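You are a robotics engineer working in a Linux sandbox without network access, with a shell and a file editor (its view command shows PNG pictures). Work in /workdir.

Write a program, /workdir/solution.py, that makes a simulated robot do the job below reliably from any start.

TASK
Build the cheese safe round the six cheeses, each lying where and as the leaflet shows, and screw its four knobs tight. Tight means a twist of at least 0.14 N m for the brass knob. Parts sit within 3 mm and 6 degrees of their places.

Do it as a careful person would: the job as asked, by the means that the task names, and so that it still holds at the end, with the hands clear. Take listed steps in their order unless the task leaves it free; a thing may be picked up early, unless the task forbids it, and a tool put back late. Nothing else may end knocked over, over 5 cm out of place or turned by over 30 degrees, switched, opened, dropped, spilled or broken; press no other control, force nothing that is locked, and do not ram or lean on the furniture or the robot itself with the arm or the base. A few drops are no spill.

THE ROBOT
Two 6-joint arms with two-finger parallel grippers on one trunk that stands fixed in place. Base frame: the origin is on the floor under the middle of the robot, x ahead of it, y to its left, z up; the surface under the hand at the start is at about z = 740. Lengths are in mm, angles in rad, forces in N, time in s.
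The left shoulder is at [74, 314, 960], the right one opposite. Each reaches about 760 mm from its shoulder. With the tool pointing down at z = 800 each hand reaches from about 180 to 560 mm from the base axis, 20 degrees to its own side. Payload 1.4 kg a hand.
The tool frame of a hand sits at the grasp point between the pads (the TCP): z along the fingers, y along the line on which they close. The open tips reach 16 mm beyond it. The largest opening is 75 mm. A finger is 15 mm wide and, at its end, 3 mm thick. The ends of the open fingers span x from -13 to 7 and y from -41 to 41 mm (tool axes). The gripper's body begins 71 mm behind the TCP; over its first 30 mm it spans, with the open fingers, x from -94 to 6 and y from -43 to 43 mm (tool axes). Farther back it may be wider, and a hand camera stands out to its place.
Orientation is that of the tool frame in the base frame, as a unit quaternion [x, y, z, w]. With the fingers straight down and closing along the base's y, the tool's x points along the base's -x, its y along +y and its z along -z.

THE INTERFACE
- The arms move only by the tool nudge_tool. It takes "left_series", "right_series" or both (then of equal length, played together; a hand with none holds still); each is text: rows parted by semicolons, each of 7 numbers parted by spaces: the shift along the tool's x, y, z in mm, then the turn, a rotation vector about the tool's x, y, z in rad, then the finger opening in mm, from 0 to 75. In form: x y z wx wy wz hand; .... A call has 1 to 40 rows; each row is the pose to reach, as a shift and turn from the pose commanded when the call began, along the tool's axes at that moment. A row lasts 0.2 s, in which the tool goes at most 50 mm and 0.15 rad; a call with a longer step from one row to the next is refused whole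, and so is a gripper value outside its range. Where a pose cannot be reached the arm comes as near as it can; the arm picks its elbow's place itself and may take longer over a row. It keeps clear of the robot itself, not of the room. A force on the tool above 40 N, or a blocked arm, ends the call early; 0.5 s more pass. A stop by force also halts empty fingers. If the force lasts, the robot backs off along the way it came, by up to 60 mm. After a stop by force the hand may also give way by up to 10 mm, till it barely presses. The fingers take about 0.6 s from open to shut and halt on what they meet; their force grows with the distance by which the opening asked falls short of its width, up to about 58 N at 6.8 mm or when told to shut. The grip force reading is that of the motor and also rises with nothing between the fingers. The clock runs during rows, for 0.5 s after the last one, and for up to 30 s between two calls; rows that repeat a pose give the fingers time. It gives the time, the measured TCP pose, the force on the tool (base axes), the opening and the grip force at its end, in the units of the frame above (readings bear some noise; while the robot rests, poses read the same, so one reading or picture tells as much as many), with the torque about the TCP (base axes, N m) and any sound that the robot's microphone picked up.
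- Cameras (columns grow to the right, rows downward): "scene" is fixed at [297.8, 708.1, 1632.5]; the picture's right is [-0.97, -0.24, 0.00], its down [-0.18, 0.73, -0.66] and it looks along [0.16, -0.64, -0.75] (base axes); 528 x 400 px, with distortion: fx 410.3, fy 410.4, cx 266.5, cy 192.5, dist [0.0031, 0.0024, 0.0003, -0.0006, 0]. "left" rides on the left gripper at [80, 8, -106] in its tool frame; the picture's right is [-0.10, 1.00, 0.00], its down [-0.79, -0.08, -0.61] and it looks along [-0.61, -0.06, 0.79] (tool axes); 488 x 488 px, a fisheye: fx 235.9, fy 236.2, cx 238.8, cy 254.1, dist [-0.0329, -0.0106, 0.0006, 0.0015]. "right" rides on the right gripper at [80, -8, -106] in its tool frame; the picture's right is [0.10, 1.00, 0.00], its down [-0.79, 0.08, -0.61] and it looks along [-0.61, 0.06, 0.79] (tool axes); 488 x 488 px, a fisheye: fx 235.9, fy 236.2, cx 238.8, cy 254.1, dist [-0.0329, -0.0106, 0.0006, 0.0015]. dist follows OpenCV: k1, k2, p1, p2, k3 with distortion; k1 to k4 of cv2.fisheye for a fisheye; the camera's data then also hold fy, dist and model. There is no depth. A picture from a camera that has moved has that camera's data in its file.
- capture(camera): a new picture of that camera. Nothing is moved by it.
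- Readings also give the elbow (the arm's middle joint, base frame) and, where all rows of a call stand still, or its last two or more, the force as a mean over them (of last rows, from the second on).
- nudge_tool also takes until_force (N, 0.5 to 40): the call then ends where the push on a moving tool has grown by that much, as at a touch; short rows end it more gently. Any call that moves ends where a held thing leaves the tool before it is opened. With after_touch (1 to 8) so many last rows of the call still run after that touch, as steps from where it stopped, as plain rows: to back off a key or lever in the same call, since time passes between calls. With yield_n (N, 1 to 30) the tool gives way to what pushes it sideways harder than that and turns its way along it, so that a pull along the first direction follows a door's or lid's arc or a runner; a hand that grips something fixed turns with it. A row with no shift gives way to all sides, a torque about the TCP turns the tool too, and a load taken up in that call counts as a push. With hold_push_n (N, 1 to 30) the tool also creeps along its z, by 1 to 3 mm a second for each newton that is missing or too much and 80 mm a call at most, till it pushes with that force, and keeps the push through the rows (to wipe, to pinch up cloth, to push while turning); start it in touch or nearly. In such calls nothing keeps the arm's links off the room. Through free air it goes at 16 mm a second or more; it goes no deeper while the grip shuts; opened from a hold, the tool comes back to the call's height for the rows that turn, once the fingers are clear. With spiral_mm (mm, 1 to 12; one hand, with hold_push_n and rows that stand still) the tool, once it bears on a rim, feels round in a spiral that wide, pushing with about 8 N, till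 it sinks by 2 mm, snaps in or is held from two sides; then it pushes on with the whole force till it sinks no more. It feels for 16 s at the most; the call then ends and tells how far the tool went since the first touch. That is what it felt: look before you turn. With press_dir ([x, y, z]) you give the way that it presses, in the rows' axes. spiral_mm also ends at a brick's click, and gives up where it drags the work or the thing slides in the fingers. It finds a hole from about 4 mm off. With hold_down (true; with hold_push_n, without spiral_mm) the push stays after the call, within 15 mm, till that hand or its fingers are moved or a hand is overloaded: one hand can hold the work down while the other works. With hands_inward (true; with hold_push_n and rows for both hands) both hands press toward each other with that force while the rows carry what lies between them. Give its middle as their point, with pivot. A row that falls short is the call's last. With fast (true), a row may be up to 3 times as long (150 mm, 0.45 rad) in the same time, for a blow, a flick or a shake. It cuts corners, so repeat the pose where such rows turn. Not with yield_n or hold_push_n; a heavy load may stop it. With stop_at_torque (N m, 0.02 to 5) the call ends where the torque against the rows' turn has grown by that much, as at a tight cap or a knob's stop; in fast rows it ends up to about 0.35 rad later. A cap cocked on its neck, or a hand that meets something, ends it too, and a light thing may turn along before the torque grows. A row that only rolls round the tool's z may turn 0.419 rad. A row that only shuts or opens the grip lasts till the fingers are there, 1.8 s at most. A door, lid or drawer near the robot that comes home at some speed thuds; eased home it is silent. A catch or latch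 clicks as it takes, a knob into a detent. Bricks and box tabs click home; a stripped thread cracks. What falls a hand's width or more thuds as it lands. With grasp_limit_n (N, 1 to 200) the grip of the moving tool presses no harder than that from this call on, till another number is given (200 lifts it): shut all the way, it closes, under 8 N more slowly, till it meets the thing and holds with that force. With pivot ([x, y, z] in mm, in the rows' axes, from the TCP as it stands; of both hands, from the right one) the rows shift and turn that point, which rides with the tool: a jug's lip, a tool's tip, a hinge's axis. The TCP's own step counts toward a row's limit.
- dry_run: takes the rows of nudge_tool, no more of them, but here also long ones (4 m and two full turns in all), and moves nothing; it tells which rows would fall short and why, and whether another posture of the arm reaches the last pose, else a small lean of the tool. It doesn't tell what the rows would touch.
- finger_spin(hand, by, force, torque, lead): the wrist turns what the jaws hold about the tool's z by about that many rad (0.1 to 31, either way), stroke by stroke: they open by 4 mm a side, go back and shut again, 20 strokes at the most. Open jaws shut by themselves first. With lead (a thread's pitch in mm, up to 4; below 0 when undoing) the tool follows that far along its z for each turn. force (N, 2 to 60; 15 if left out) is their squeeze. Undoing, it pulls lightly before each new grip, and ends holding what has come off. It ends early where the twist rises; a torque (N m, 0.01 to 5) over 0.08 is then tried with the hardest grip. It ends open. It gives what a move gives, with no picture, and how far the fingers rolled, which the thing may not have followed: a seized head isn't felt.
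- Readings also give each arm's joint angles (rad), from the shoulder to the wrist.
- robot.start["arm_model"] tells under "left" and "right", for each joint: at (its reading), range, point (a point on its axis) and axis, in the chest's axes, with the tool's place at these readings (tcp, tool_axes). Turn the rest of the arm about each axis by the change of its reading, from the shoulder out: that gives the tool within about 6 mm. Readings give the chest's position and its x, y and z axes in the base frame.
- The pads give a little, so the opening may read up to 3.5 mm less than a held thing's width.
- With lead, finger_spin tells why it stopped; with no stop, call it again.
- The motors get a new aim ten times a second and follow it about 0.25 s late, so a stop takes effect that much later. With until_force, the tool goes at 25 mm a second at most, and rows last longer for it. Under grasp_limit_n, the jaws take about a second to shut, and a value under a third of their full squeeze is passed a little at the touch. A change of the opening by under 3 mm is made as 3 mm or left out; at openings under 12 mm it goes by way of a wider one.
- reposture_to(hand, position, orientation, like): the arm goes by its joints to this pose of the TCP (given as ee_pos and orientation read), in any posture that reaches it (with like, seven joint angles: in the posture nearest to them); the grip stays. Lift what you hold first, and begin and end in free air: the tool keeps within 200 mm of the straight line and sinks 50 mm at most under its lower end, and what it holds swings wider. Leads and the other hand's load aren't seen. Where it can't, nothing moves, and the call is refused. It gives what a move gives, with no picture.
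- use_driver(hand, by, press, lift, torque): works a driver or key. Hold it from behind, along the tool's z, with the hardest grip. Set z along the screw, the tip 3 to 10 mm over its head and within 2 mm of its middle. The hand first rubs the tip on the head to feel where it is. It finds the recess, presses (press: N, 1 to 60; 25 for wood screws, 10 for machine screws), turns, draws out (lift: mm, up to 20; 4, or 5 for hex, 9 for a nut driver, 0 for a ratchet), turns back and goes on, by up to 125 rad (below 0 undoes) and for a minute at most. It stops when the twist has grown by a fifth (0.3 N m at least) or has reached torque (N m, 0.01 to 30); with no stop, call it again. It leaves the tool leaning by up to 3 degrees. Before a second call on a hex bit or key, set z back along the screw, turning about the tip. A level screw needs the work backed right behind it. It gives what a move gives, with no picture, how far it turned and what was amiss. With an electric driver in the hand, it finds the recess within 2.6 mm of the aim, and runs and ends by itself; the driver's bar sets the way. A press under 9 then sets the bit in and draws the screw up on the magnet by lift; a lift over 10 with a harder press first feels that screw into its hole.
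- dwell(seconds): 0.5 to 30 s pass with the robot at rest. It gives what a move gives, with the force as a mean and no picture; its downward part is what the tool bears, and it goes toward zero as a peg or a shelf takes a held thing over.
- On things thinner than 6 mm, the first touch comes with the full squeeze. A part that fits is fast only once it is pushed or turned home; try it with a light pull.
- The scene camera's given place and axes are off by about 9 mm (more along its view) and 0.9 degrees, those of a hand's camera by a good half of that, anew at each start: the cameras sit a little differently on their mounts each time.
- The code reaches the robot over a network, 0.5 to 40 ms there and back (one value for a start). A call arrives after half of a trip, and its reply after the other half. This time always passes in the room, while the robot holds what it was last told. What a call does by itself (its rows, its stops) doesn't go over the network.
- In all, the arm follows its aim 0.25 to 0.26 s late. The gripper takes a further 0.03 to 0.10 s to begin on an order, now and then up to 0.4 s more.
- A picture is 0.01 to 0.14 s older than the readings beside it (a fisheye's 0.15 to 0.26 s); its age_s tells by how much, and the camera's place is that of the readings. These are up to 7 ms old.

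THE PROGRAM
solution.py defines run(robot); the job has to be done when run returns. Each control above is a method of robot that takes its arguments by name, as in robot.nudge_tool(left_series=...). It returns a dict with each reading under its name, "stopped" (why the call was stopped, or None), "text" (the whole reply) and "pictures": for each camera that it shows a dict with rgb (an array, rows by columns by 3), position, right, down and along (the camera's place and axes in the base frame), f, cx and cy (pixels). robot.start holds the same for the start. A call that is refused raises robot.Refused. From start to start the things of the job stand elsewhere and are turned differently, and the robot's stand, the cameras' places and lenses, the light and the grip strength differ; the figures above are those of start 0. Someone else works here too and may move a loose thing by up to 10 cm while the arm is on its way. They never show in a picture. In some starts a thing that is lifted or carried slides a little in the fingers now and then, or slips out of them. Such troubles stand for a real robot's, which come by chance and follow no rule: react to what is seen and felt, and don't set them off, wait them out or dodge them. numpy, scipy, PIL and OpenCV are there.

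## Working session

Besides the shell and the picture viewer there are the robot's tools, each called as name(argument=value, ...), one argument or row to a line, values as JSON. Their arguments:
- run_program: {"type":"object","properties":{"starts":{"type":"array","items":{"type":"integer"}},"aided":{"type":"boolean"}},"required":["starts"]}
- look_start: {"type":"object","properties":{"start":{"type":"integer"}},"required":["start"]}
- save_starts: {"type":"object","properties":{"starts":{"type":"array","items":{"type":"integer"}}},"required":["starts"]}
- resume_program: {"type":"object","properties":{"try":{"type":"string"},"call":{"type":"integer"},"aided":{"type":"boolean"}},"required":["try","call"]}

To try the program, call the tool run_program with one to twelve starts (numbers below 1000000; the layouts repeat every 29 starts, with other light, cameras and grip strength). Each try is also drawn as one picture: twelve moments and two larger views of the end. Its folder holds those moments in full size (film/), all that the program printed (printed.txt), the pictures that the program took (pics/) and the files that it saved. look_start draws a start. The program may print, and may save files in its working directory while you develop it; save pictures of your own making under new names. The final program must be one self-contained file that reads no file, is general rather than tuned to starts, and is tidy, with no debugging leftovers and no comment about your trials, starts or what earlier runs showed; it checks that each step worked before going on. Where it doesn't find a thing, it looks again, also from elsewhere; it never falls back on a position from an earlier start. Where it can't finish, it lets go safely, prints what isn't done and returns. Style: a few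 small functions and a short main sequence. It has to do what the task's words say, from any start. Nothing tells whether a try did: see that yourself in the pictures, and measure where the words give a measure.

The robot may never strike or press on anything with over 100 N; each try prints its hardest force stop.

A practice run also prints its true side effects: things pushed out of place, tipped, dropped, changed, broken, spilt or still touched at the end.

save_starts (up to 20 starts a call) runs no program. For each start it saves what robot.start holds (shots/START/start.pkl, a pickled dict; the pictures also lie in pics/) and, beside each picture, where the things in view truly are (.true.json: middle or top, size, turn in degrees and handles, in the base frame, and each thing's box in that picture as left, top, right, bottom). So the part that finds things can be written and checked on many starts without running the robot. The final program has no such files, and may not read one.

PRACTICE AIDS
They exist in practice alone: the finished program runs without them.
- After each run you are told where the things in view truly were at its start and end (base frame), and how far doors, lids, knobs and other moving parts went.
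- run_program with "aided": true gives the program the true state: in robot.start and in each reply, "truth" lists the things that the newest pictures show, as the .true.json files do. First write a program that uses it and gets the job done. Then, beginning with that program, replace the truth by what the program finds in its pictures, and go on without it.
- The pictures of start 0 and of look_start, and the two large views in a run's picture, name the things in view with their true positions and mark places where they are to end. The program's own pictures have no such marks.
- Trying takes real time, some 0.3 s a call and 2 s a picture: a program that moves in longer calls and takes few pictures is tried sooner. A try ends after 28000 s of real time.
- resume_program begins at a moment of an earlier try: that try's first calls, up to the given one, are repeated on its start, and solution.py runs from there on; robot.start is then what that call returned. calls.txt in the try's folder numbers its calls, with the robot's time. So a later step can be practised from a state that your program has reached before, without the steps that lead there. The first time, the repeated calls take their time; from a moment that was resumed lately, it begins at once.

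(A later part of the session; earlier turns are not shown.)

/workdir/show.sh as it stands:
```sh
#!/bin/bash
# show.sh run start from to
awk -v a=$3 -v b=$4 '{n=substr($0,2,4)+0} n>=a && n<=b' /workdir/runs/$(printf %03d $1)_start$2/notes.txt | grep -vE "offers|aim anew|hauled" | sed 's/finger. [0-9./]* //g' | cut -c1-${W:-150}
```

```bash
cd /workdir; cat src/h_main.py
```

```text
# ---------------------------------------------------------------- bringing the base and the panels within reach

def least_sum(cost):
    """For costs by thing and place, the least total and the thing that it gives to each place."""
    orders = np.array(list(itertools.permutations(range(len(cost)))))
    totals = cost[orders, np.arange(len(cost))].sum(1)
    return totals.min(0), orders[totals.argmin(0)]


def building_cost(job, kind, sites):
    """For each site of the base, what it would cost to bring the things of a kind to their places."""
    grasps, cost = GRASPS[kind], 60.0
    for arm in job.arms:
        take = np.array([grasps.taking(arm, thing.pose()) for thing in job.all(kind)])
        leave = np.array([grasps.leaving(arm, sites[:, None] @ alike(kind, place)[:, None, None]).min(0)
                          for place in PLACES[kind]])
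        cost = np.minimum(cost, (np.minimum(take, DETOUR + 2 * grasps.cost)[:, None, None] + leave).min(-1))
    return least_sum(cost)[0]


def site_cost(job, sites, short=8.0):
    """How hard the safe would be to build at each site, also if the base stopped a little short of it."""
    farther = shifted(sites, short * EX)
    cost = sum(np.maximum(building_cost(job, kind, sites), building_cost(job, kind, farther)) for kind in PANELS)
    for place in PLACES["knob"]:
        cost += np.min([600 / np.maximum(stroke_angles(arm, sites @ place).max(-1), 10) for arm in job.arms], 0)
    return cost + building_cost(job, "post", sites)


def room_for(job, *movers):
    """How far each cell of the grid lies from the things on the table that stay where they are."""
    return distances(~covered([t for t in job.on_table() if t not in movers]))


def in_the_way(room, thing, goals):
    """Whether a thing would come too near to another as it slides to each goal."""
    ways = np.array([[between(thing.pose(), goal, t) for t in np.linspace(0.15, 1, 7)] for goal in goals])
    return least_distance(room, thing, ways).min(1) < np.clip(least_distance(room, thing, thing.pose()) - 3, 2, 9)


def choose_site(job, gain):
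    """Where on the table the safe is easiest to build; the base's present pose, unless another is clearly better."""
    base, start, room = job.base, job.base.pose(), room_for(job, job.base, *job.all(*SMALL))
    sites = np.array([flat(x, y, TABLE, turn * DEG) for x in range(330, 560, 14) for y in range(-220, 130, 18)
                      for turn in np.arange(-90, 91, 15) + 15 * round(yaw_of(start) / DEG / 15)])
    spare = np.minimum(distances(job.table) - 5, room - 15)
    sites = np.array([start, *sites[in_parts(lambda part: least_distance(spare, base, part), sites) > 0]])
    cost = in_parts(lambda part: site_cost(job, part) + 100 * in_the_way(room, base, part), sites)
    cost += [gain + np.dot(gap(start, site), (0.01, 3)) for site in sites]
    cost[:1] = site_cost(job, sites[:1], 0)
    cost += 60 / np.maximum(least_distance(room, base, sites), 1)
    note("site", brief(start), cost[0], "->", brief(sites[cost.argmin()]), cost.min(), len(sites))
    return sites[cost.argmin()]


def pinch_wall(job, arm, thing, wall):
    """Sinks one finger into a socket or slot, and pinches the wall beside it."""
    hover(job, arm, thing, wall)
    arm.line(shifted(thing.pose() @ wall.pick, 15 * EZ))
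    observe(arm, *thing.with_riders())
    arm.settle(shifted(thing.pose() @ wall.pick, 12 * EZ), 0.5, 4)
    arm.nudge(-14.5 * EZ, step=3)
    note("  in socket", *arm.miss(thing.pose() @ wall.pick), arm.lag())
    if arm.miss(thing.pose() @ wall.pick)[0][2] < -4:
        arm.blocked.append(arm.pose())
        raise Trouble("a finger missed its hole in the " + thing.kind)
    for force in (6, 18, 60 if thing is job.base else 25):
        arm.grip(force)
    note("  grip", arm.width, arm.lag())
    if not -4 < arm.width - wall.width < 7:
        arm.blocked.append(arm.pose())
        raise Trouble("the fingers missed the wall of the " + thing.kind)


def haul(holds, start, goal, drag):
    """Moves the hands on a thing in stages; they make up for how far the pull bends them, and bear down a little."""
    ways = {arm: unit(((goal - start) @ hold)[:3, 3] * (1, 1, 0)) for arm, hold in holds.items()}
    pulls = dict.fromkeys(holds, drag)
    for part in (*np.linspace(0, 1, int(max(gap(start, goal) / np.r_[35, 0.12])) + 2)[1:], 1, 1):
        tools = {arm: between(start, goal, part) @ hold for arm, hold in holds.items()}
        aims = {arm: arm.aim_for(T, pulls[arm] * ways[arm] - 5 * EZ) for arm, T in tools.items()}
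        play({arm: [between(arm.aim, aim, t) for t in eased(6)] for arm, aim in aims.items()})
        pulls = {arm: np.clip(pulls[arm] + 0.25 * arm.miss(T)[0] @ ways[arm], 0, 3 * drag) for arm, T in tools.items()}
        note("  hauled", part, *[(round(pulls[arm], 1), *arm.miss(between(start, goal, part) @ hold), arm.reply[arm.hand + "_wrist_force"], arm.width) for arm, hold in holds.items()])
    play({arm: [between(arm.aim, arm.aim_for(pose(arm.pose()[:3, 3], (goal @ hold)[:3, :3])), t) for t in eased(4)]
          for arm, hold in holds.items()})


def slide(job, thing, walls, goal):
    """Slides a thing over the table, as far toward a goal as the hands keep their pinch on its walls."""
    for arm, wall in walls.items():
        pinch_wall(job, arm, thing, wall)
    holds, sigma = {arm: inv(thing.pose()) @ arm.pose() for arm in walls}, lying(4, 2)
    try:
        haul(holds, thing.pose(), goal, 6.0 if thing is job.base else 1.5)
    except Trouble as trouble:
        print("The %s stopped short: %s" % (thing.kind, trouble))
        sigma = lying(10, 5)
    poses = [arm.pose() @ inv(holds[arm]) for arm in [arm for arm in holds if arm.width > 8] or holds]
    T = between(poses[0], poses[-1], 0.5)
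    thing.put(None, flat(*T[:2, 3], TABLE, yaw_of(T)), sigma)
    for arm, wall in walls.items():
        arm.open(max(wall.width, arm.width) + 6)
    for arm in walls:
        arm.line(retreat(arm, shifted(arm.pose(), 10 * EZ), 40))
    if min([observe(arm, *thing.with_riders()) for arm in walls]) < 0.4:
        thing.lose()
    note("  slid to", brief(thing.pose()), brief(goal), brief(T))


def plan_pull(job, site):
    """A wall for each hand, and the pose up to which they can pull the base toward its site."""
    grasps, terrain = GRASPS["base"], job.terrain(job.base, *job.all(*SMALL))
    way = np.array([between(job.base.pose(), site, t) for t in np.linspace(0, 1, 6)])
    tools = way[:, None] @ grasps.pick
    left, right = (np.maximum.accumulate(awkwardness(arm, tools, 22, 12, terrain) + grasps.cost) for arm in job.arms)
    for k in range(len(way) - 1, 0, -1):
        cost = left[k][:, None] + right[k]
        for pair in zip(*np.unravel_index(np.argsort(cost, None)[:np.isfinite(cost).sum()], cost.shape)):
            balls = [np.array([arm_balls(arm, arm.joints_for(tools[n, g])) for n in (0, k)]) for arm, g in zip(job.arms, pair)]
            if np.linalg.norm(balls[0][:, None] - balls[1][:, :, None], axis=3).min() > 125:
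                note("PULL", k, pair, cost[pair])
                return dict(zip(job.arms, map(grasps.only, pair))), way[k]
    return plan_tow(job, site, terrain)


def plan_tow(job, site, terrain):
    """A short pull by one hand, which can only draw the base toward the socket that it holds."""
    grasps, start = GRASPS["base"], job.base.pose()
    goals = np.array([start @ pose(45 * unit(apply(tool, 12 * EZ) * (1, 1, 0))) for tool in grasps.pick])
    cost = np.array([sum(awkwardness(arm, T @ grasps.pick, 22, 12, terrain) for T in (start, goals)) for arm in job.arms])
    cost += grasps.cost + np.linalg.norm((goals - site)[:, :2, 3], axis=1) / 5
    cost[:, in_the_way(room_for(job, job.base, *job.all(*SMALL)), job.base, goals)] = np.inf
    k, g = np.unravel_index(cost.argmin(), cost.shape)
    if np.isinf(cost[k, g]):
        raise Trouble("the base is out of reach")
    note("PULL tow", k, g, cost[k, g])
    return {job.arms[k]: grasps.only(g)}, goals[g]


def lanes(job, thing, walls, goals):
    """What a sliding thing and the hands on it sweep, with a margin; and the part of that which they draw near to."""
    way = np.array([between(A, B, t) for A, B in zip([thing.pose(), *goals], goals) for t in np.linspace(0, 1, 10)])
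    swept = np.any([covered([thing], T) for T in way], 0)
    hands = placed(hand_cloud(22), way[:10, None] @ [wall.pick for wall in walls.values()]).reshape(-1, 3)
    swept[cells(hands[hands[:, 2] < TABLE + 52])] = True
    near = distances(~swept)
    return near < 24, near < np.minimum(15, distances(~covered([thing])) - 3)


def taking_cost(job, thing, *without, built=False):
    terrain, grasps = job.terrain(thing, *without, built=built), grasps_for(thing)
    return min(grasps.taking(arm, thing.pose(), terrain).min() for arm in job.arms)


def can_take(job, thing, *without):
    return np.isfinite(taking_cost(job, thing, *without))


def make_room(job, thing):
    """Sets neighbours of a thing aside, if they leave the hands no way to it."""
    def far(other):
        return other.shape.distance(apply(inv(other.pose()), thing.pose()[None, :3, 3]))[0]
    loose = [t for t in job.all(*PLACES) if t.parent is not job.base or t.kind in CHEESES and can_take(job, t)]
    loose = [t for t in loose if not (thing.kind in PANELS and t.kind in PANELS) or can_take(job, t)]
    near = sorted((t for t in loose if t is not thing), key=far)[:5]
    for blockers in itertools.chain(*(itertools.combinations(near, n) for n in range(5))):
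        if can_take(job, thing, *blockers):
            for other in sorted(blockers, key=lambda t: t.pose()[0, 3]):
                if other.parent is job.rack:
                    turn_rack(job, other)
                set_aside(job, other, goals_of(job, other.kind), np.linalg.norm(GRID - thing.pose()[:2, 3], axis=2) < 200)
            return


def clear_away(job, thing, lane, way):
    if thing.parent is None and (covered([thing]) & way).any():
        make_room(job, thing)
        set_aside(job, thing, goals_of(job, thing.kind), lane)


def keep_in_reach(job, thing):
    """Sets a small thing aside if the safe would stand in the hands' way to it."""
    now, later = (taking_cost(job, thing, job.base, *job.all(*SMALL), built=built) for built in (False, True))
    if later > now + 5:
        make_room(job, thing)
        lane = np.any([covered([job.base], between(job.base.pose(), job.site, t)) for t in (0, 0.5, 1)], 0)
        set_aside(job, thing, goals_of(job, thing.kind), distances(~lane) < 40)


def clear_and_slide(job, thing, small, walls, *goals):
    """Clears the small things from the way through all the goals, and slides a thing to the first."""
    for other in sorted(small, key=lambda t: t.pose()[0, 3]):
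        persist(job, clear_away, other, *lanes(job, thing, walls, goals))
    checkpoint(job, "cleared")
    for arm in job.arms:
        job.park(arm)
    slide(job, thing, walls, goals[0])


def pull_base(job, gain):
    """Pulls the base toward where the arms reach all round it; tells whether it was there already."""
    job.site = choose_site(job, gain)
    for thing in job.all(*SMALL):
        persist(job, keep_in_reach, thing)
    if gap(job.site, job.base.pose())[0] == 0:
        return True
    clear_and_slide(job, job.base, job.all(*SMALL), *plan_pull(job, job.site), job.site)
    return False


def rack_places(job, wanted, room):
    """Poses for the rack, its present one first, and how ill each suits its panels and the table's tidiness."""
    rack, start = job.rack, job.rack.pose()
    shifts = np.vstack([(0, 0), *(disc(far, n=12) for far in (16, 34, 56, 80))])
    poses = np.array([start] + [shifted(job.rack_home @ flat(0, 0, 0, turn * DEG), (x, y, 0))
                                for x, y in shifts for turn in range(-60, 61, 10)])
    short = np.array([start, *shifted(poses[1:], 7 * EX)])
    astray = np.array([max(gap(job.rack_home, T) / np.r_[42, 25 * DEG]) for T in poses])
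    cost = 4.0 * (astray > 1) if wanted else 50 * (astray > 1) + 3 * astray
    cost[1:] += [3 + np.dot(gap(start, T), (0.02, 2)) for T in poses[1:]] + 100 * in_the_way(room, rack, poses[1:])
    for panel in job.all(*PANELS):
        if panel.parent is rack:
            take = grasps_for(panel).taking(job.left, np.array([poses, short]) @ panel.local())
            cost += np.minimum(take.min(2), 50 if panel is wanted else 5).mean(0)
    return poses, cost


def turn_rack(job, wanted=None):
    """Slides the rack if a panel is hard to take, or, with none wanted, back near its first place; tells if it did."""
    if wanted and grasps_for(wanted).taking(job.left, wanted.pose()).min() < 4:
        return False
    rack, small = job.rack, [t for t in job.all(*SMALL) if t.parent is None and can_take(job, t)]
    poses, cost = rack_places(job, wanted, room_for(job, rack, *small))
    panels, around = job.terrain(rack, *small), job.terrain(*rack.with_riders(), *small)
    walls, best = GRASPS[rack.kind], Move(cost[0], None, None, None)
    entries = [walls.taking(arm, poses[0], panels) for arm in job.arms]
    for k, (arm, entry) in itertools.product(np.argsort(cost), zip(job.arms, entries)):
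        usable = np.flatnonzero(cost[k] + 0.3 * entry < best.cost)
        if len(usable):
            way = np.array([[between(poses[0], poses[k], t)] for t in (0.25, 0.5, 0.75, 1)])
            total = cost[k] + 0.3 * (entry[usable] + walls.only(usable).leaving(arm, way, around, 15).max(0))
            if total.min() < best.cost:
                best = Move(total.min(), arm, walls.only(usable[total.argmin()]), poses[k])
    note("RACK", cost[0], best.cost, *([brief(inv(job.rack_home) @ best.goal)[[0, 1, 5]].round(), best.arm.hand[0], round(best.grasp.pick[0, 3]), round(np.arcsin(best.grasp.pick[2, 1]) / DEG)] if best.arm else []))
    if best.arm:
        clear_and_slide(job, rack, small, {best.arm: best.grasp}, best.goal)
    return bool(best.arm)


# ---------------------------------------------------------------- building

DEPTH = {"post": TENON, "short": POST_HEIGHT, "long": POST_HEIGHT, "roof": STUD, "knob": STUD - ROOF_THICK - THREAD}
PLAY = {"post": spread(0.8, 0.8, 0.3, 0.6, 0.6, 2), "short": spread(1, 0.6, 0.3, 0.5, 0.2, 0.5),
        "long": spread(1, 0.6, 0.3, 0.5, 0.2, 0.4), "roof": lying(1, 0.5), "knob": spread(1, 1, 1, 1, 1, 0)}
LAYER = dict(zip(PLACES, (0, 0, 0, 1, 2, 2, 2, 3, 3, 3, 4, 4)))
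PROBES = [(0, 0), (0, 0)] + [r * np.array([np.cos(a), np.sin(a)]) for r, n in ((1.3, 6), (2.6, 10))
                             for a in np.arange(n) * 2 * np.pi / n]


def guides_of(job, kind, local):
    """The posts along which a part slides to its place."""
    reach = {"post": 0, "knob": 20, "roof": 150}.get(kind, 110)
    return [p for p in job.all("post") if p.parent is job.base and np.linalg.norm((p.local() - local)[:2, 3]) < reach]


def mouth(job, local, guides):
    """A place on the base, shifted and turned as the tops of the guiding posts lean."""
    if not guides:
        return job.base.pose() @ local
    tops = np.array([apply(post.local(), POST_HEIGHT * EZ)[:2] for post in guides])
    there, here = tops @ (1, 1j), (np.sign(tops) * CORNERS[2]) @ (1, 1j)
    turn = np.angle(np.sum((there - there.mean()) * np.conj(here - here.mean())))
    shift = there.mean() - here.mean() * np.exp(1j * turn)
    return job.base.pose() @ flat(shift.real, shift.imag, 0, turn) @ local


def waiting_place(arm, goal):
    """A place over a goal from which the camera sees it, and where the held part can't meet the shelf or a stud."""
    kind, behind = arm.held.kind, unit(holding(arm, goal)[:3, 0] * (1, 1, 0))
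    asides = {"post": [(-15, -15, 0), (-20, -3, 0), (-3, -20, 0)] @ goal[:3, :3].T, "knob": [0 * EZ],
              "roof": [80 * behind, 40 * behind, 0 * EZ]}.get(kind, [18 * goal[:3, 1], -18 * goal[:3, 1]])
    places = np.array([shifted(goal, aside + (DEPTH[kind] + 16) * EZ) for aside in asides])
    return places[np.minimum(arm.reach(places @ inv(arm.held.local())), 0.06 if kind == "roof" else 0.3).argmax()]


def feel_stud(job, knob, top):
    """Learns from a knob's resting on its stud how far from the camera it is held, which pictures tell poorly."""
    knob.loosen(spread(0.3, 0, 1.5, 0, 0, 0))
    foot = knob.pose()[:3, 3]
    job.belief.learn(np.r_[EZ, np.cross(foot, EZ)] @ (knob.jacobian() - job.base.jacobian()), top - foot[2], 0.25)


def peck(arm, rim):
    """Lowers the tool in small steps, steering it till the held part is at the rim; ends once that bears or is in."""
    free = arm.lag()
    for _ in range(7):
        shift = arm.miss(rim)[0]
        arm.nudge(0.6 * shift * (1, 1, 0) * (shift[2] < -0.3) - 2 * EZ)
        sunk = arm.miss(rim)[0][2]
        note("     step", -arm.miss(rim)[0], arm.lag())
        if sunk > 4.6 or arm.lag()[2] < -4.5 and sunk < shift[2] + 0.8:
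            return
        if arm.held.kind in PANELS and np.linalg.norm(arm.lag() - free) > 5:
            return


def in_line(thing, goal):
    """Whether a part on its way down still lies along its socket, grooves or studs."""
    aside, turn = np.linalg.norm((thing.pose() - goal)[:2, 3]), gap(thing.pose(), goal)[1]
    return aside < 8 and (turn < 3 * DEG or thing.kind not in PANELS)


def enter(job, arm, local):
    """Feels the held part into the mouth of its socket, grooves or holes, with a look at each try."""
    thing, depth, guides = arm.held, DEPTH[arm.held.kind], guides_of(job, arm.held.kind, local)
    job.go(arm, holding(arm, waiting_place(arm, mouth(job, local, guides))))
    for post in guides:
        post.loosen(0.5 * PLAY["post"])
    check_hold(job, arm, job.base, local)
    note("  over", brief(inv(mouth(job, local, guides)) @ thing.pose()))
    if thing is job.roof or thing.kind in PANELS:
        arm.line(holding(arm, mouth(job, local, guides), depth + 14))
    arm.nudge(*arm.miss(holding(arm, mouth(job, local, guides), depth + 4)), step=8)
    check_hold(job, arm, job.base, local)
    for x, y in PROBES:
        rim = holding(arm, shifted(mouth(job, local, guides), (x, y, 0)), depth)
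        arm.settle(shifted(rim, 3 * EZ), 0.5)
        note("  try", x, y, brief(inv(mouth(job, local, guides)) @ thing.pose()))
        peck(arm, rim)
        lag = arm.lag()
        check_hold(job, arm, job.base, local)
        note("   ->", brief(inv(mouth(job, local, guides)) @ thing.pose()), lag)
        goal = job.base.pose() @ local
        if (thing.pose() - goal)[2, 3] < depth - 3.8 and in_line(thing, goal):
            return
        if thing.kind == "knob" and lag[2] < -4.5:
            feel_stud(job, thing, goal[2, 3] + depth)
        arm.nudge((rim - arm.commanded())[2, 3] * EZ + 6 * EZ)
    raise Trouble("the %s won't go in" % thing.kind)


def plug(job, arm, local):
    """Puts the held part into its place and lowers it till it bears."""
    enter(job, arm, local)
    thing, goal = arm.held, job.base.pose() @ local
    if thing.kind in PANELS:
        arm.line(holding(arm, goal, POST_HEIGHT - 18), 7)
        if check_hold(job, arm, job.base, local) < 0.45 or not in_line(thing, goal):
            raise Trouble("a corner of the panel has missed its groove")
    for _ in range(12):
        height = (thing.pose() - goal)[2, 3]
        if height > 10 and arm.lag()[2] > -5:
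            arm.line(holding(arm, goal, max(height - 35, 4)), 7)
        elif height > -1.5 and arm.lag()[2] > (-2.5 if height < 2 else -7):
            arm.nudge(-2.5 * EZ)
    check_hold(job, arm, job.base, local)
    note("  home", brief(inv(goal) @ thing.pose()), arm.lag())
    if (thing.pose() - goal)[2, 3] > 3 or not in_line(thing, goal):
        raise Trouble("the %s sticks on its way down" % thing.kind)
    release(arm, job.base, local, PLAY[thing.kind])


def misfit(thing, place):
    """How far a thing on the base lies from a place, in mm; a turn of 5 degrees counts as 3 mm."""
    shift, turn = min((gap(thing.local(), T) for T in alike(thing.kind, place)), key=lambda miss: miss[1])
    return max(shift, 0.6 * turn / DEG * (TURNS.get(thing.kind) != 12))


def on_support(job, kind, place):
    """A place on the base; one on the shelf is shifted and turned as far as the shelf is."""
    errors = alike("shelf", job.shelf.local() @ inv(PLACES["shelf"][0]))
    return min(errors, key=lambda T: abs(yaw_of(T))) @ place if LAYER[kind] == 2 else place


def off_place(job, thing):
    place = min(PLACES[thing.kind], key=lambda T: gap(T, thing.local())[0])
    return max(misfit(thing, place), misfit(thing, on_support(job, thing.kind, place)))


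def left_to_do(job, kind):
    """The things of a kind that are not in a place, and the places that are not filled."""
    def sits(thing, place):
        return thing.parent is job.base and thing not in job.askew and misfit(thing, place) < 12
    return ([t for t in job.all(kind) if not any(sits(t, T) for T in PLACES[kind])],
            [T for T in PLACES[kind] if not any(sits(t, T) for t in job.all(kind))])


def next_move(job, kind):
    """Pairs the things of a kind with their places, and tells which to move first, where to and how."""
    things, places = left_to_do(job, kind)
    moves = [[plan_move(job, thing, alike(kind, job.base.pose() @ T)) for T in places] for thing in things]
    order = least_sum(np.minimum([[move.cost for move in row] for row in moves], DETOUR + 3))[1]

    def urgency(option):
        thing, place, move = option
        near, far = (np.linalg.norm(T[:2, 3] - (60, 300)) for T in (thing.pose(), job.base.pose() @ place))
        return (near if kind in PANELS else 1000 * (move.cost > DETOUR + 3) - far) - 2000 * (thing.parent is None)
    return min(((things[i], places[j], moves[i][j]) for j, i in enumerate(order)), key=urgency)


def install(job, kind):
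    """Brings one more thing of a kind to its place; by way of the table, if no grasp suits both ends."""
    thing, place, move = next_move(job, kind)
    if thing.parent is job.rack and turn_rack(job, thing):
        recover(job)
        move = move._replace(arm=None)
    if move.arm is None:
        make_room(job, thing)
        move = plan_move(job, thing, alike(kind, job.base.pose() @ place))
    for detours in range(2):
        if move.cost > (DETOUR + 3 if thing.parent is not job.base and not detours else 40):
            set_aside(job, thing, alike(kind, job.base.pose() @ place))
            move = plan_move(job, thing, alike(kind, job.base.pose() @ place))
    arm = pick(job, move, thing)
    local = min(alike(kind, place), key=lambda T: gap(job.base.pose() @ T, move.goal)[1])
    local = between(local, on_support(job, kind, local), 0.5)
    job.unchecked.add(thing)
    for attempt in range(2):
        try:
            return plug(job, arm, local) if kind in DEPTH else lay(job, arm, job.base, local)
        except Trouble as trouble:
            note("trouble", trouble)
            draw_back(job, arm)
            if attempt or job.missing():
                raise
            report(job, trouble)


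def inspect(job, things):
    """Measures from two sides where these things lie on the base, and notes those that lie askew."""
    for thing in things:
        thing.loosen(lying(0.8, 1.5))
    rest, matches = [t for t in job.base.with_riders() if t not in things], []
    for picture in view(job, apply(job.base.pose(), things[-1].local()[2, 3] * EZ), 2, 150):
        match_up(picture, *rest, *picture.arm.parts)
        matches.append([match_up(picture, thing, enough=0.45) for thing in things])
        snap(picture, job.base.with_riders())
    job.checks.update(things)
    for thing, match in zip(things, np.max(matches, 0)):
        note("  inspected", thing.kind, brief(thing.local())[[0, 1, 5]], off_place(job, thing), match)
        if match < 0.3:
            thing.lose()
        elif off_place(job, thing) > min(2.2 + 0.2 * job.checks[thing], 2.8):
            job.askew.add(thing)
        else:
            job.unchecked.discard(thing)


def advance(job):
    """Takes the next step of the leaflet, once the earlier ones are checked; tells whether all parts are in place."""
    kind = next((kind for kind in PLACES if left_to_do(job, kind)[0]), None)
    built = [t for t in job.all(*PLACES) if t.parent is job.base and job.roof.parent is not job.base]
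    open_to_view = [t for t in built if LAYER[t.kind] or job.shelf not in built]
    on_top = [t for t in built if LAYER[kind] < LAYER[t.kind] < LAYER["post"]]
    if any(LAYER[t.kind] < LAYER[kind] or off_place(job, t) > 3 for t in job.unchecked.intersection(open_to_view)):
        inspect(job, [t for t in open_to_view if t in job.unchecked or t is not job.shelf])
    elif on_top:
        set_aside(job, on_top[-1], goals_of(job, on_top[-1].kind))
    elif kind:
        checkpoint(job, kind + "#")
        install(job, kind)
    return kind is None


# ---------------------------------------------------------------- the knobs

STROKES = np.array([[pinch((0, 0, 13 - THREAD), yaw, tilt) for yaw in range(360, -360, -10)]
                    for tilt in range(-20, 41, 10)])
TIGHT = 0.2  # N m, with a margin over the 0.14 asked for


def can_turn(arm, tools):
    return np.minimum(arm.reach(tools), arm.reach(above(tools, 30)) + 0.05) > 0.1


def stroke_angles(arm, places):
    """For each tilt of the hand, the longest stroke round a knob in degrees, less a little for the tilt."""
    free, run, longest = can_turn(arm, places[..., None, None, :, :] @ STROKES), 0, 0
    for k in range(free.shape[-1]):
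        run = (run + 10) * free[..., k]
        longest = np.maximum(longest, run)
    return np.minimum(longest - 10, 220) - np.abs(np.arange(-20, 41, 10))


def plan_stroke(job, place):
    """The arm and the run of tool poses that turn a knob farthest in one stroke."""
    arm = max(job.arms, key=lambda arm: stroke_angles(arm, place).max())
    tools = place @ STROKES[stroke_angles(arm, place).argmax()]
    stops = np.flatnonzero(np.r_[True, ~can_turn(arm, tools), True])
    k = np.diff(stops).argmax()
    if stops[k + 1] - stops[k] < 6:
        raise Trouble("a knob is out of reach")
    return arm, tools[stops[k]:stops[k + 1] - 1]


def wrench(arm, path):
    """Turns the knob on slowly with a full grip, and tells the twist that it bears."""
    arm.grip(55)
    play({arm: [fk(arm.side, q) for q in np.linspace(path[0], path[1], 4)]})
    twists = []
    for k in (1, 2, 3):
        arm.follow(path[k:k + 2], 0.5)
        twists.append(arm.reply[arm.hand + "_moment"][2])
    return twists


def screw(job, knob):
    """Screws a knob down stroke by stroke till it is tight; the pads slip before the thread could strip."""
    seat = min(PLACES["knob"], key=lambda T: gap(T, knob.local())[0])
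    arm, tools = plan_stroke(job, flat(*knob.pose()[:2, 3], (job.base.pose() @ seat)[2, 3]))
    note("SCREW", arm.hand, len(tools) * 10 - 10, np.arccos(-tools[0][2, 2]) / DEG)
    job.make_way(arm)
    arm.opening, before = 33.0, knob.pose()
    for T in (tools[-1], tools[0]):
        job.go(arm, retreat(arm, T, 30))
        observe(arm, knob, *[t for t in job.base.with_riders() if t is not knob])
    path = np.array([arm.joints_for(T) for T in shifted(tools, (knob.pose() - before)[:3, 3] * (1, 1, 0))])
    arm.glide(fk(arm.side, path[0]))
    for stroke in range(int(3600 / (10 * len(path) - 10)) + 2):
        arm.grip(FORCE["knob"])
        if abs(arm.width - 21) > 3:
            raise Trouble("the fingers missed a knob")
        snug = arm.follow(path, 2, stop_at_torque=0.15)
        k = np.linalg.norm(path - arm.q, axis=1).argmin()
        note("  stroke", stroke, k, snug, arm.width, arm.reply[arm.hand + "_moment"][2], arm.lag())
        arm.open(33)
        arm.follow(np.vstack([ik(arm.side, arm.aim), path[k::-1]]), 2)
        if snug:
            twists = wrench(arm, path)
            note("  twists", twists, "after turns", (stroke * (len(path) - 1) + k) / 36)
            arm.open(33)
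            arm.follow(path[4::-1], 2)
            if np.mean(sorted(twists)[1:]) > TIGHT:
                knob.put(job.base, flat(*knob.local()[:2, 3], seat[2, 3] - THREAD), spread(1, 1, 3, 1, 1, 0))
                arm.line(retreat(arm, arm.pose(), 35))
                observe(arm, knob, job.roof)
                note("  knob at", brief(inv(seat) @ knob.local()))
                return job.tight.add(knob)
    raise Trouble("a knob doesn't come tight")


# ---------------------------------------------------------------- the job

def bring_base(job):
    job.rack_home = persist(job, lambda job: job.rack.pose())
    for gain in (4, 8, 8, 8, 12, 12, 20, 20):
        if persist(job, pull_base, gain):
            return


def build(job):
    for _ in range(60):
        if persist(job, advance):
            return
    raise Hopeless("some part won't sit in its place")


def finish(job):
    """Screws the knobs tight, and puts the panels' rack back if it had to be moved far."""
    checkpoint(job, "built")
    for knob in job.all("knob"):
        persist(job, screw, knob)
    if persist(job, turn_rack):
        persist(job, turn_rack)


def stand_clear(job):
    """Sets down what the hands hold and parks them."""
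    for arm in job.arms * 3:
        try:
            draw_back(job, arm)
            if arm.held:
                put_down(job, arm)
            job.park(arm)
        except (Trouble, arm.robot.Refused) as trouble:
            report(job, trouble)


def run(robot):
    job = Job(robot)
    try:
        survey(job)
        bring_base(job)
        build(job)
        finish(job)
    except (Hopeless, Trouble) as trouble:
        parts = [t.kind for kind in PLACES for t in left_to_do(job, kind)[0]]
        print("Not done: %s. Parts not in place: %s. Knobs not tight: %d." % (trouble, parts, 4 - len(job.tight)))
    if job.table is not None:
        stand_clear(job)
```

```bash
cd /workdir; W=175 ./show.sh 50 0 780 910 | head -90
```

```text
[ 781  1274]   see left 0.77: base 0.85/150 shelf 0.65/75  
[ 781  1274]   see left 0.62: heart 0.65/75  
[ 781  1274]   see left 0.55: log 0.57/69  
[ 781  1274]   see left 0.63: square 0.65/85  
[ 781  1274]   see left 0.72: post 0.74/101  
[ 781  1274]   see left 0.73: post 0.75/122  
[ 781  1274]   see left 0.50: post 0.60/14  
[ 781  1274]   see left 0.52: post 0.54/86  
[ 781  1274]   see left 0.61: short 0.65/40  
[ 781  1274]   see left 0.81: long 0.83/179  
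[ 781  1274]   see left 0.77: short 0.81/56  
[ 781  1274]   see left 0.78: long 0.82/57  
[ 783  1278]   see left 0.73: base 0.88/91 shelf 0.65/135  
[ 783  1278]   see left 0.63: heart 0.67/57  
[ 783  1278]   see left 0.62: log 0.66/58  
[ 783  1278]   see left 0.60: square 0.65/40  
[ 783  1278]   see left 0.76: post 0.78/128  
[ 783  1278]   see left 0.62: post 0.64/132  
[ 783  1278]   see left 0.49: post 0.51/77  
[ 783  1278]   see left 0.50: post 0.00/0  HIDDEN
[ 783  1278]   see left 0.48: short 0.51/50  
[ 783  1278]   see left 0.64: long 0.67/82  
[ 783  1278]   see left 0.83: short 0.86/96  
[ 783  1278]   see left 0.71: long 0.73/139  
[ 783  1278]   inspected heart [-52.3  -0.3  -0.4] 2.27 0.63
[ 783  1278]   inspected log [ 1.1 -0.1  0.2] 1.11 0.62
[ 783  1278]   inspected square [ 52.5  -0.4 178.4] 1.46 0.63
[ 783  1278]   inspected post [100.1 -75.1  91.2] 0.72 0.76
[ 783  1278]   inspected post [ 100.5   75.5 -179.4] 0.9 0.73
[ 783  1278]   inspected post [-99.4 -78.2  -1.7] 3.3 0.5
[ 783  1278]   inspected post [-117.4   69.8  -45.5] 26.73 0.52
[ 783  1278]   inspected short [-101.3    2.7  -89.5] 3.03 0.61
[ 783  1278]   inspected long [  -0.6   74.8 -179.9] 0.67 0.81
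[ 783  1278]   inspected short [100.    1.4 -89.6] 1.44 0.83
[ 783  1278]   inspected long [   2.3  -77.2 -179.7] 3.13 0.78
[ 785  1283]   see left 0.77: base 0.85/150 shelf 0.64/76  
[ 785  1283]   see left 0.65: heart 0.67/75  
[ 785  1283]   see left 0.56: log 0.59/71  
[ 785  1283]   see left 0.64: square 0.67/90  
[ 785  1283]   see left 0.72: post 0.74/102  
[ 785  1283]   see left 0.73: post 0.75/122  
[ 785  1283]   see left 0.50: post 0.64/11  HIDDEN
[ 785  1283]   see left 0.54: post 0.56/86  
[ 785  1283]   see left 0.61: short 0.65/41  
[ 785  1283]   see left 0.82: long 0.84/179  
[ 785  1283]   see left 0.78: short 0.83/53  
[ 785  1283]   see left 0.73: long 0.77/60  
[ 787  1287]   see left 0.73: base 0.89/91 shelf 0.64/134  
[ 787  1287]   see left 0.62: heart 0.65/56  
[ 787  1287]   see left 0.64: log 0.67/58  
[ 787  1287]   see left 0.61: square 0.65/40  
[ 787  1287]   see left 0.76: post 0.78/128  
[ 787  1287]   see left 0.58: post 0.59/132  
[ 787  1287]   see left 0.53: post 0.55/66  
[ 787  1287]   see left 0.50: post 0.00/0  HIDDEN
[ 787  1287]   see left 0.49: short 0.51/56  
[ 787  1287]   see left 0.64: long 0.66/82  
[ 787  1287]   see left 0.82: short 0.85/93  
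[ 787  1287]   see left 0.74: long 0.75/138  
[ 787  1287]   inspected heart [-52.5  -0.4  -0.3] 2.43 0.65
[ 787  1287]   inspected log [1.2 0.1 0.3] 1.2 0.64
[ 787  1287]   inspected square [ 52.6  -0.3 178.7] 1.32 0.64
[ 787  1287]   inspected post [100.2 -74.9  91.2] 0.72 0.76
[ 787  1287]   inspected post [ 100.6   75.5 -179.4] 0.9 0.73
[ 787  1287]   inspected post [-100.8  -78.8   -1.6] 3.91 0.53
[ 787  1287]   inspected post [-118.6   69.6  -43.3] 28.01 0.54
[ 787  1287]   inspected short [-101.2    3.1  -89.7] 3.33 0.61
[ 787  1287]   inspected long [  -0.5   74.8 -179.9] 0.59 0.82
[ 787  1287]   inspected short [100.    1.6 -89.7] 1.6 0.82
[ 787  1287]   inspected long [   2.4  -77.  -179.7] 3.15 0.74
[ 789  1291]   see left 0.77: base 0.85/151 shelf 0.64/76  
[ 789  1291]   see left 0.61: heart 0.64/75  
[ 789  1291]   see left 0.57: log 0.59/70  
[ 789  1291]   see left 0.61: square 0.63/87  
[ 789  1291]   see left 0.72: post 0.75/101  
[ 789  1291]   see left 0.73: post 0.74/122  
[ 789  1291]   see left 0.50: post 0.64/11  HIDDEN
[ 789  1291]   see left 0.52: post 0.54/86  
[ 789  1291]   see left 0.60: short 0.64/42  
[ 789  1291]   see left 0.82: long 0.83/178  
[ 789  1291]   see left 0.77: short 0.81/56  
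[ 789  1291]   see left 0.75: long 0.79/57  
[ 791  1296]   see left 0.73: base 0.89/91 shelf 0.64/135  
[ 791  1296]   see left 0.62: heart 0.65/56  
[ 791  1296]   see left 0.63: log 0.66/58  
[ 791  1296]   see left 0.63: square 0.67/40  
[ 791  1296]   see left 0.76: post 0.77/128  
[ 791  1296]   see left 0.57: post 0.59/132  
[ 791  1296]   see left 0.49: post 0.50/86  
[ 791  1296]   see left 0.50: post 0.00/0  HIDDEN
```

```bash
cd /workdir; cat show.sh; for s in 0 17 23 25 32 22 28; do echo == $s; W=110 ./show.sh 50 $s 0 2000 | grep -E "inspected (post|short|long)" | head -16 | awk '{$2="";$3="";$4="";print}' | cut -c1-70 | paste - - | column -t -s$'\t'; done
```

```text
#!/bin/bash
# show.sh run start from to
awk -v a=$3 -v b=$4 '{n=substr($0,2,4)+0} n>=a && n<=b' /workdir/runs/$(printf %03d $1)_start$2/notes.txt | grep -vE "offers|aim anew|hauled" | sed 's/finger. [0-9./]* //g' | cut -c1-${W:-150}
== 0
== 17
== 23
== 25
== 32
== 22
== 28bash: column: command not found
bash: column: command not found
bash: column: command not found
bash: column: command not found
bash: column: command not found
bash: column: command not found
bash: column: command not found
```

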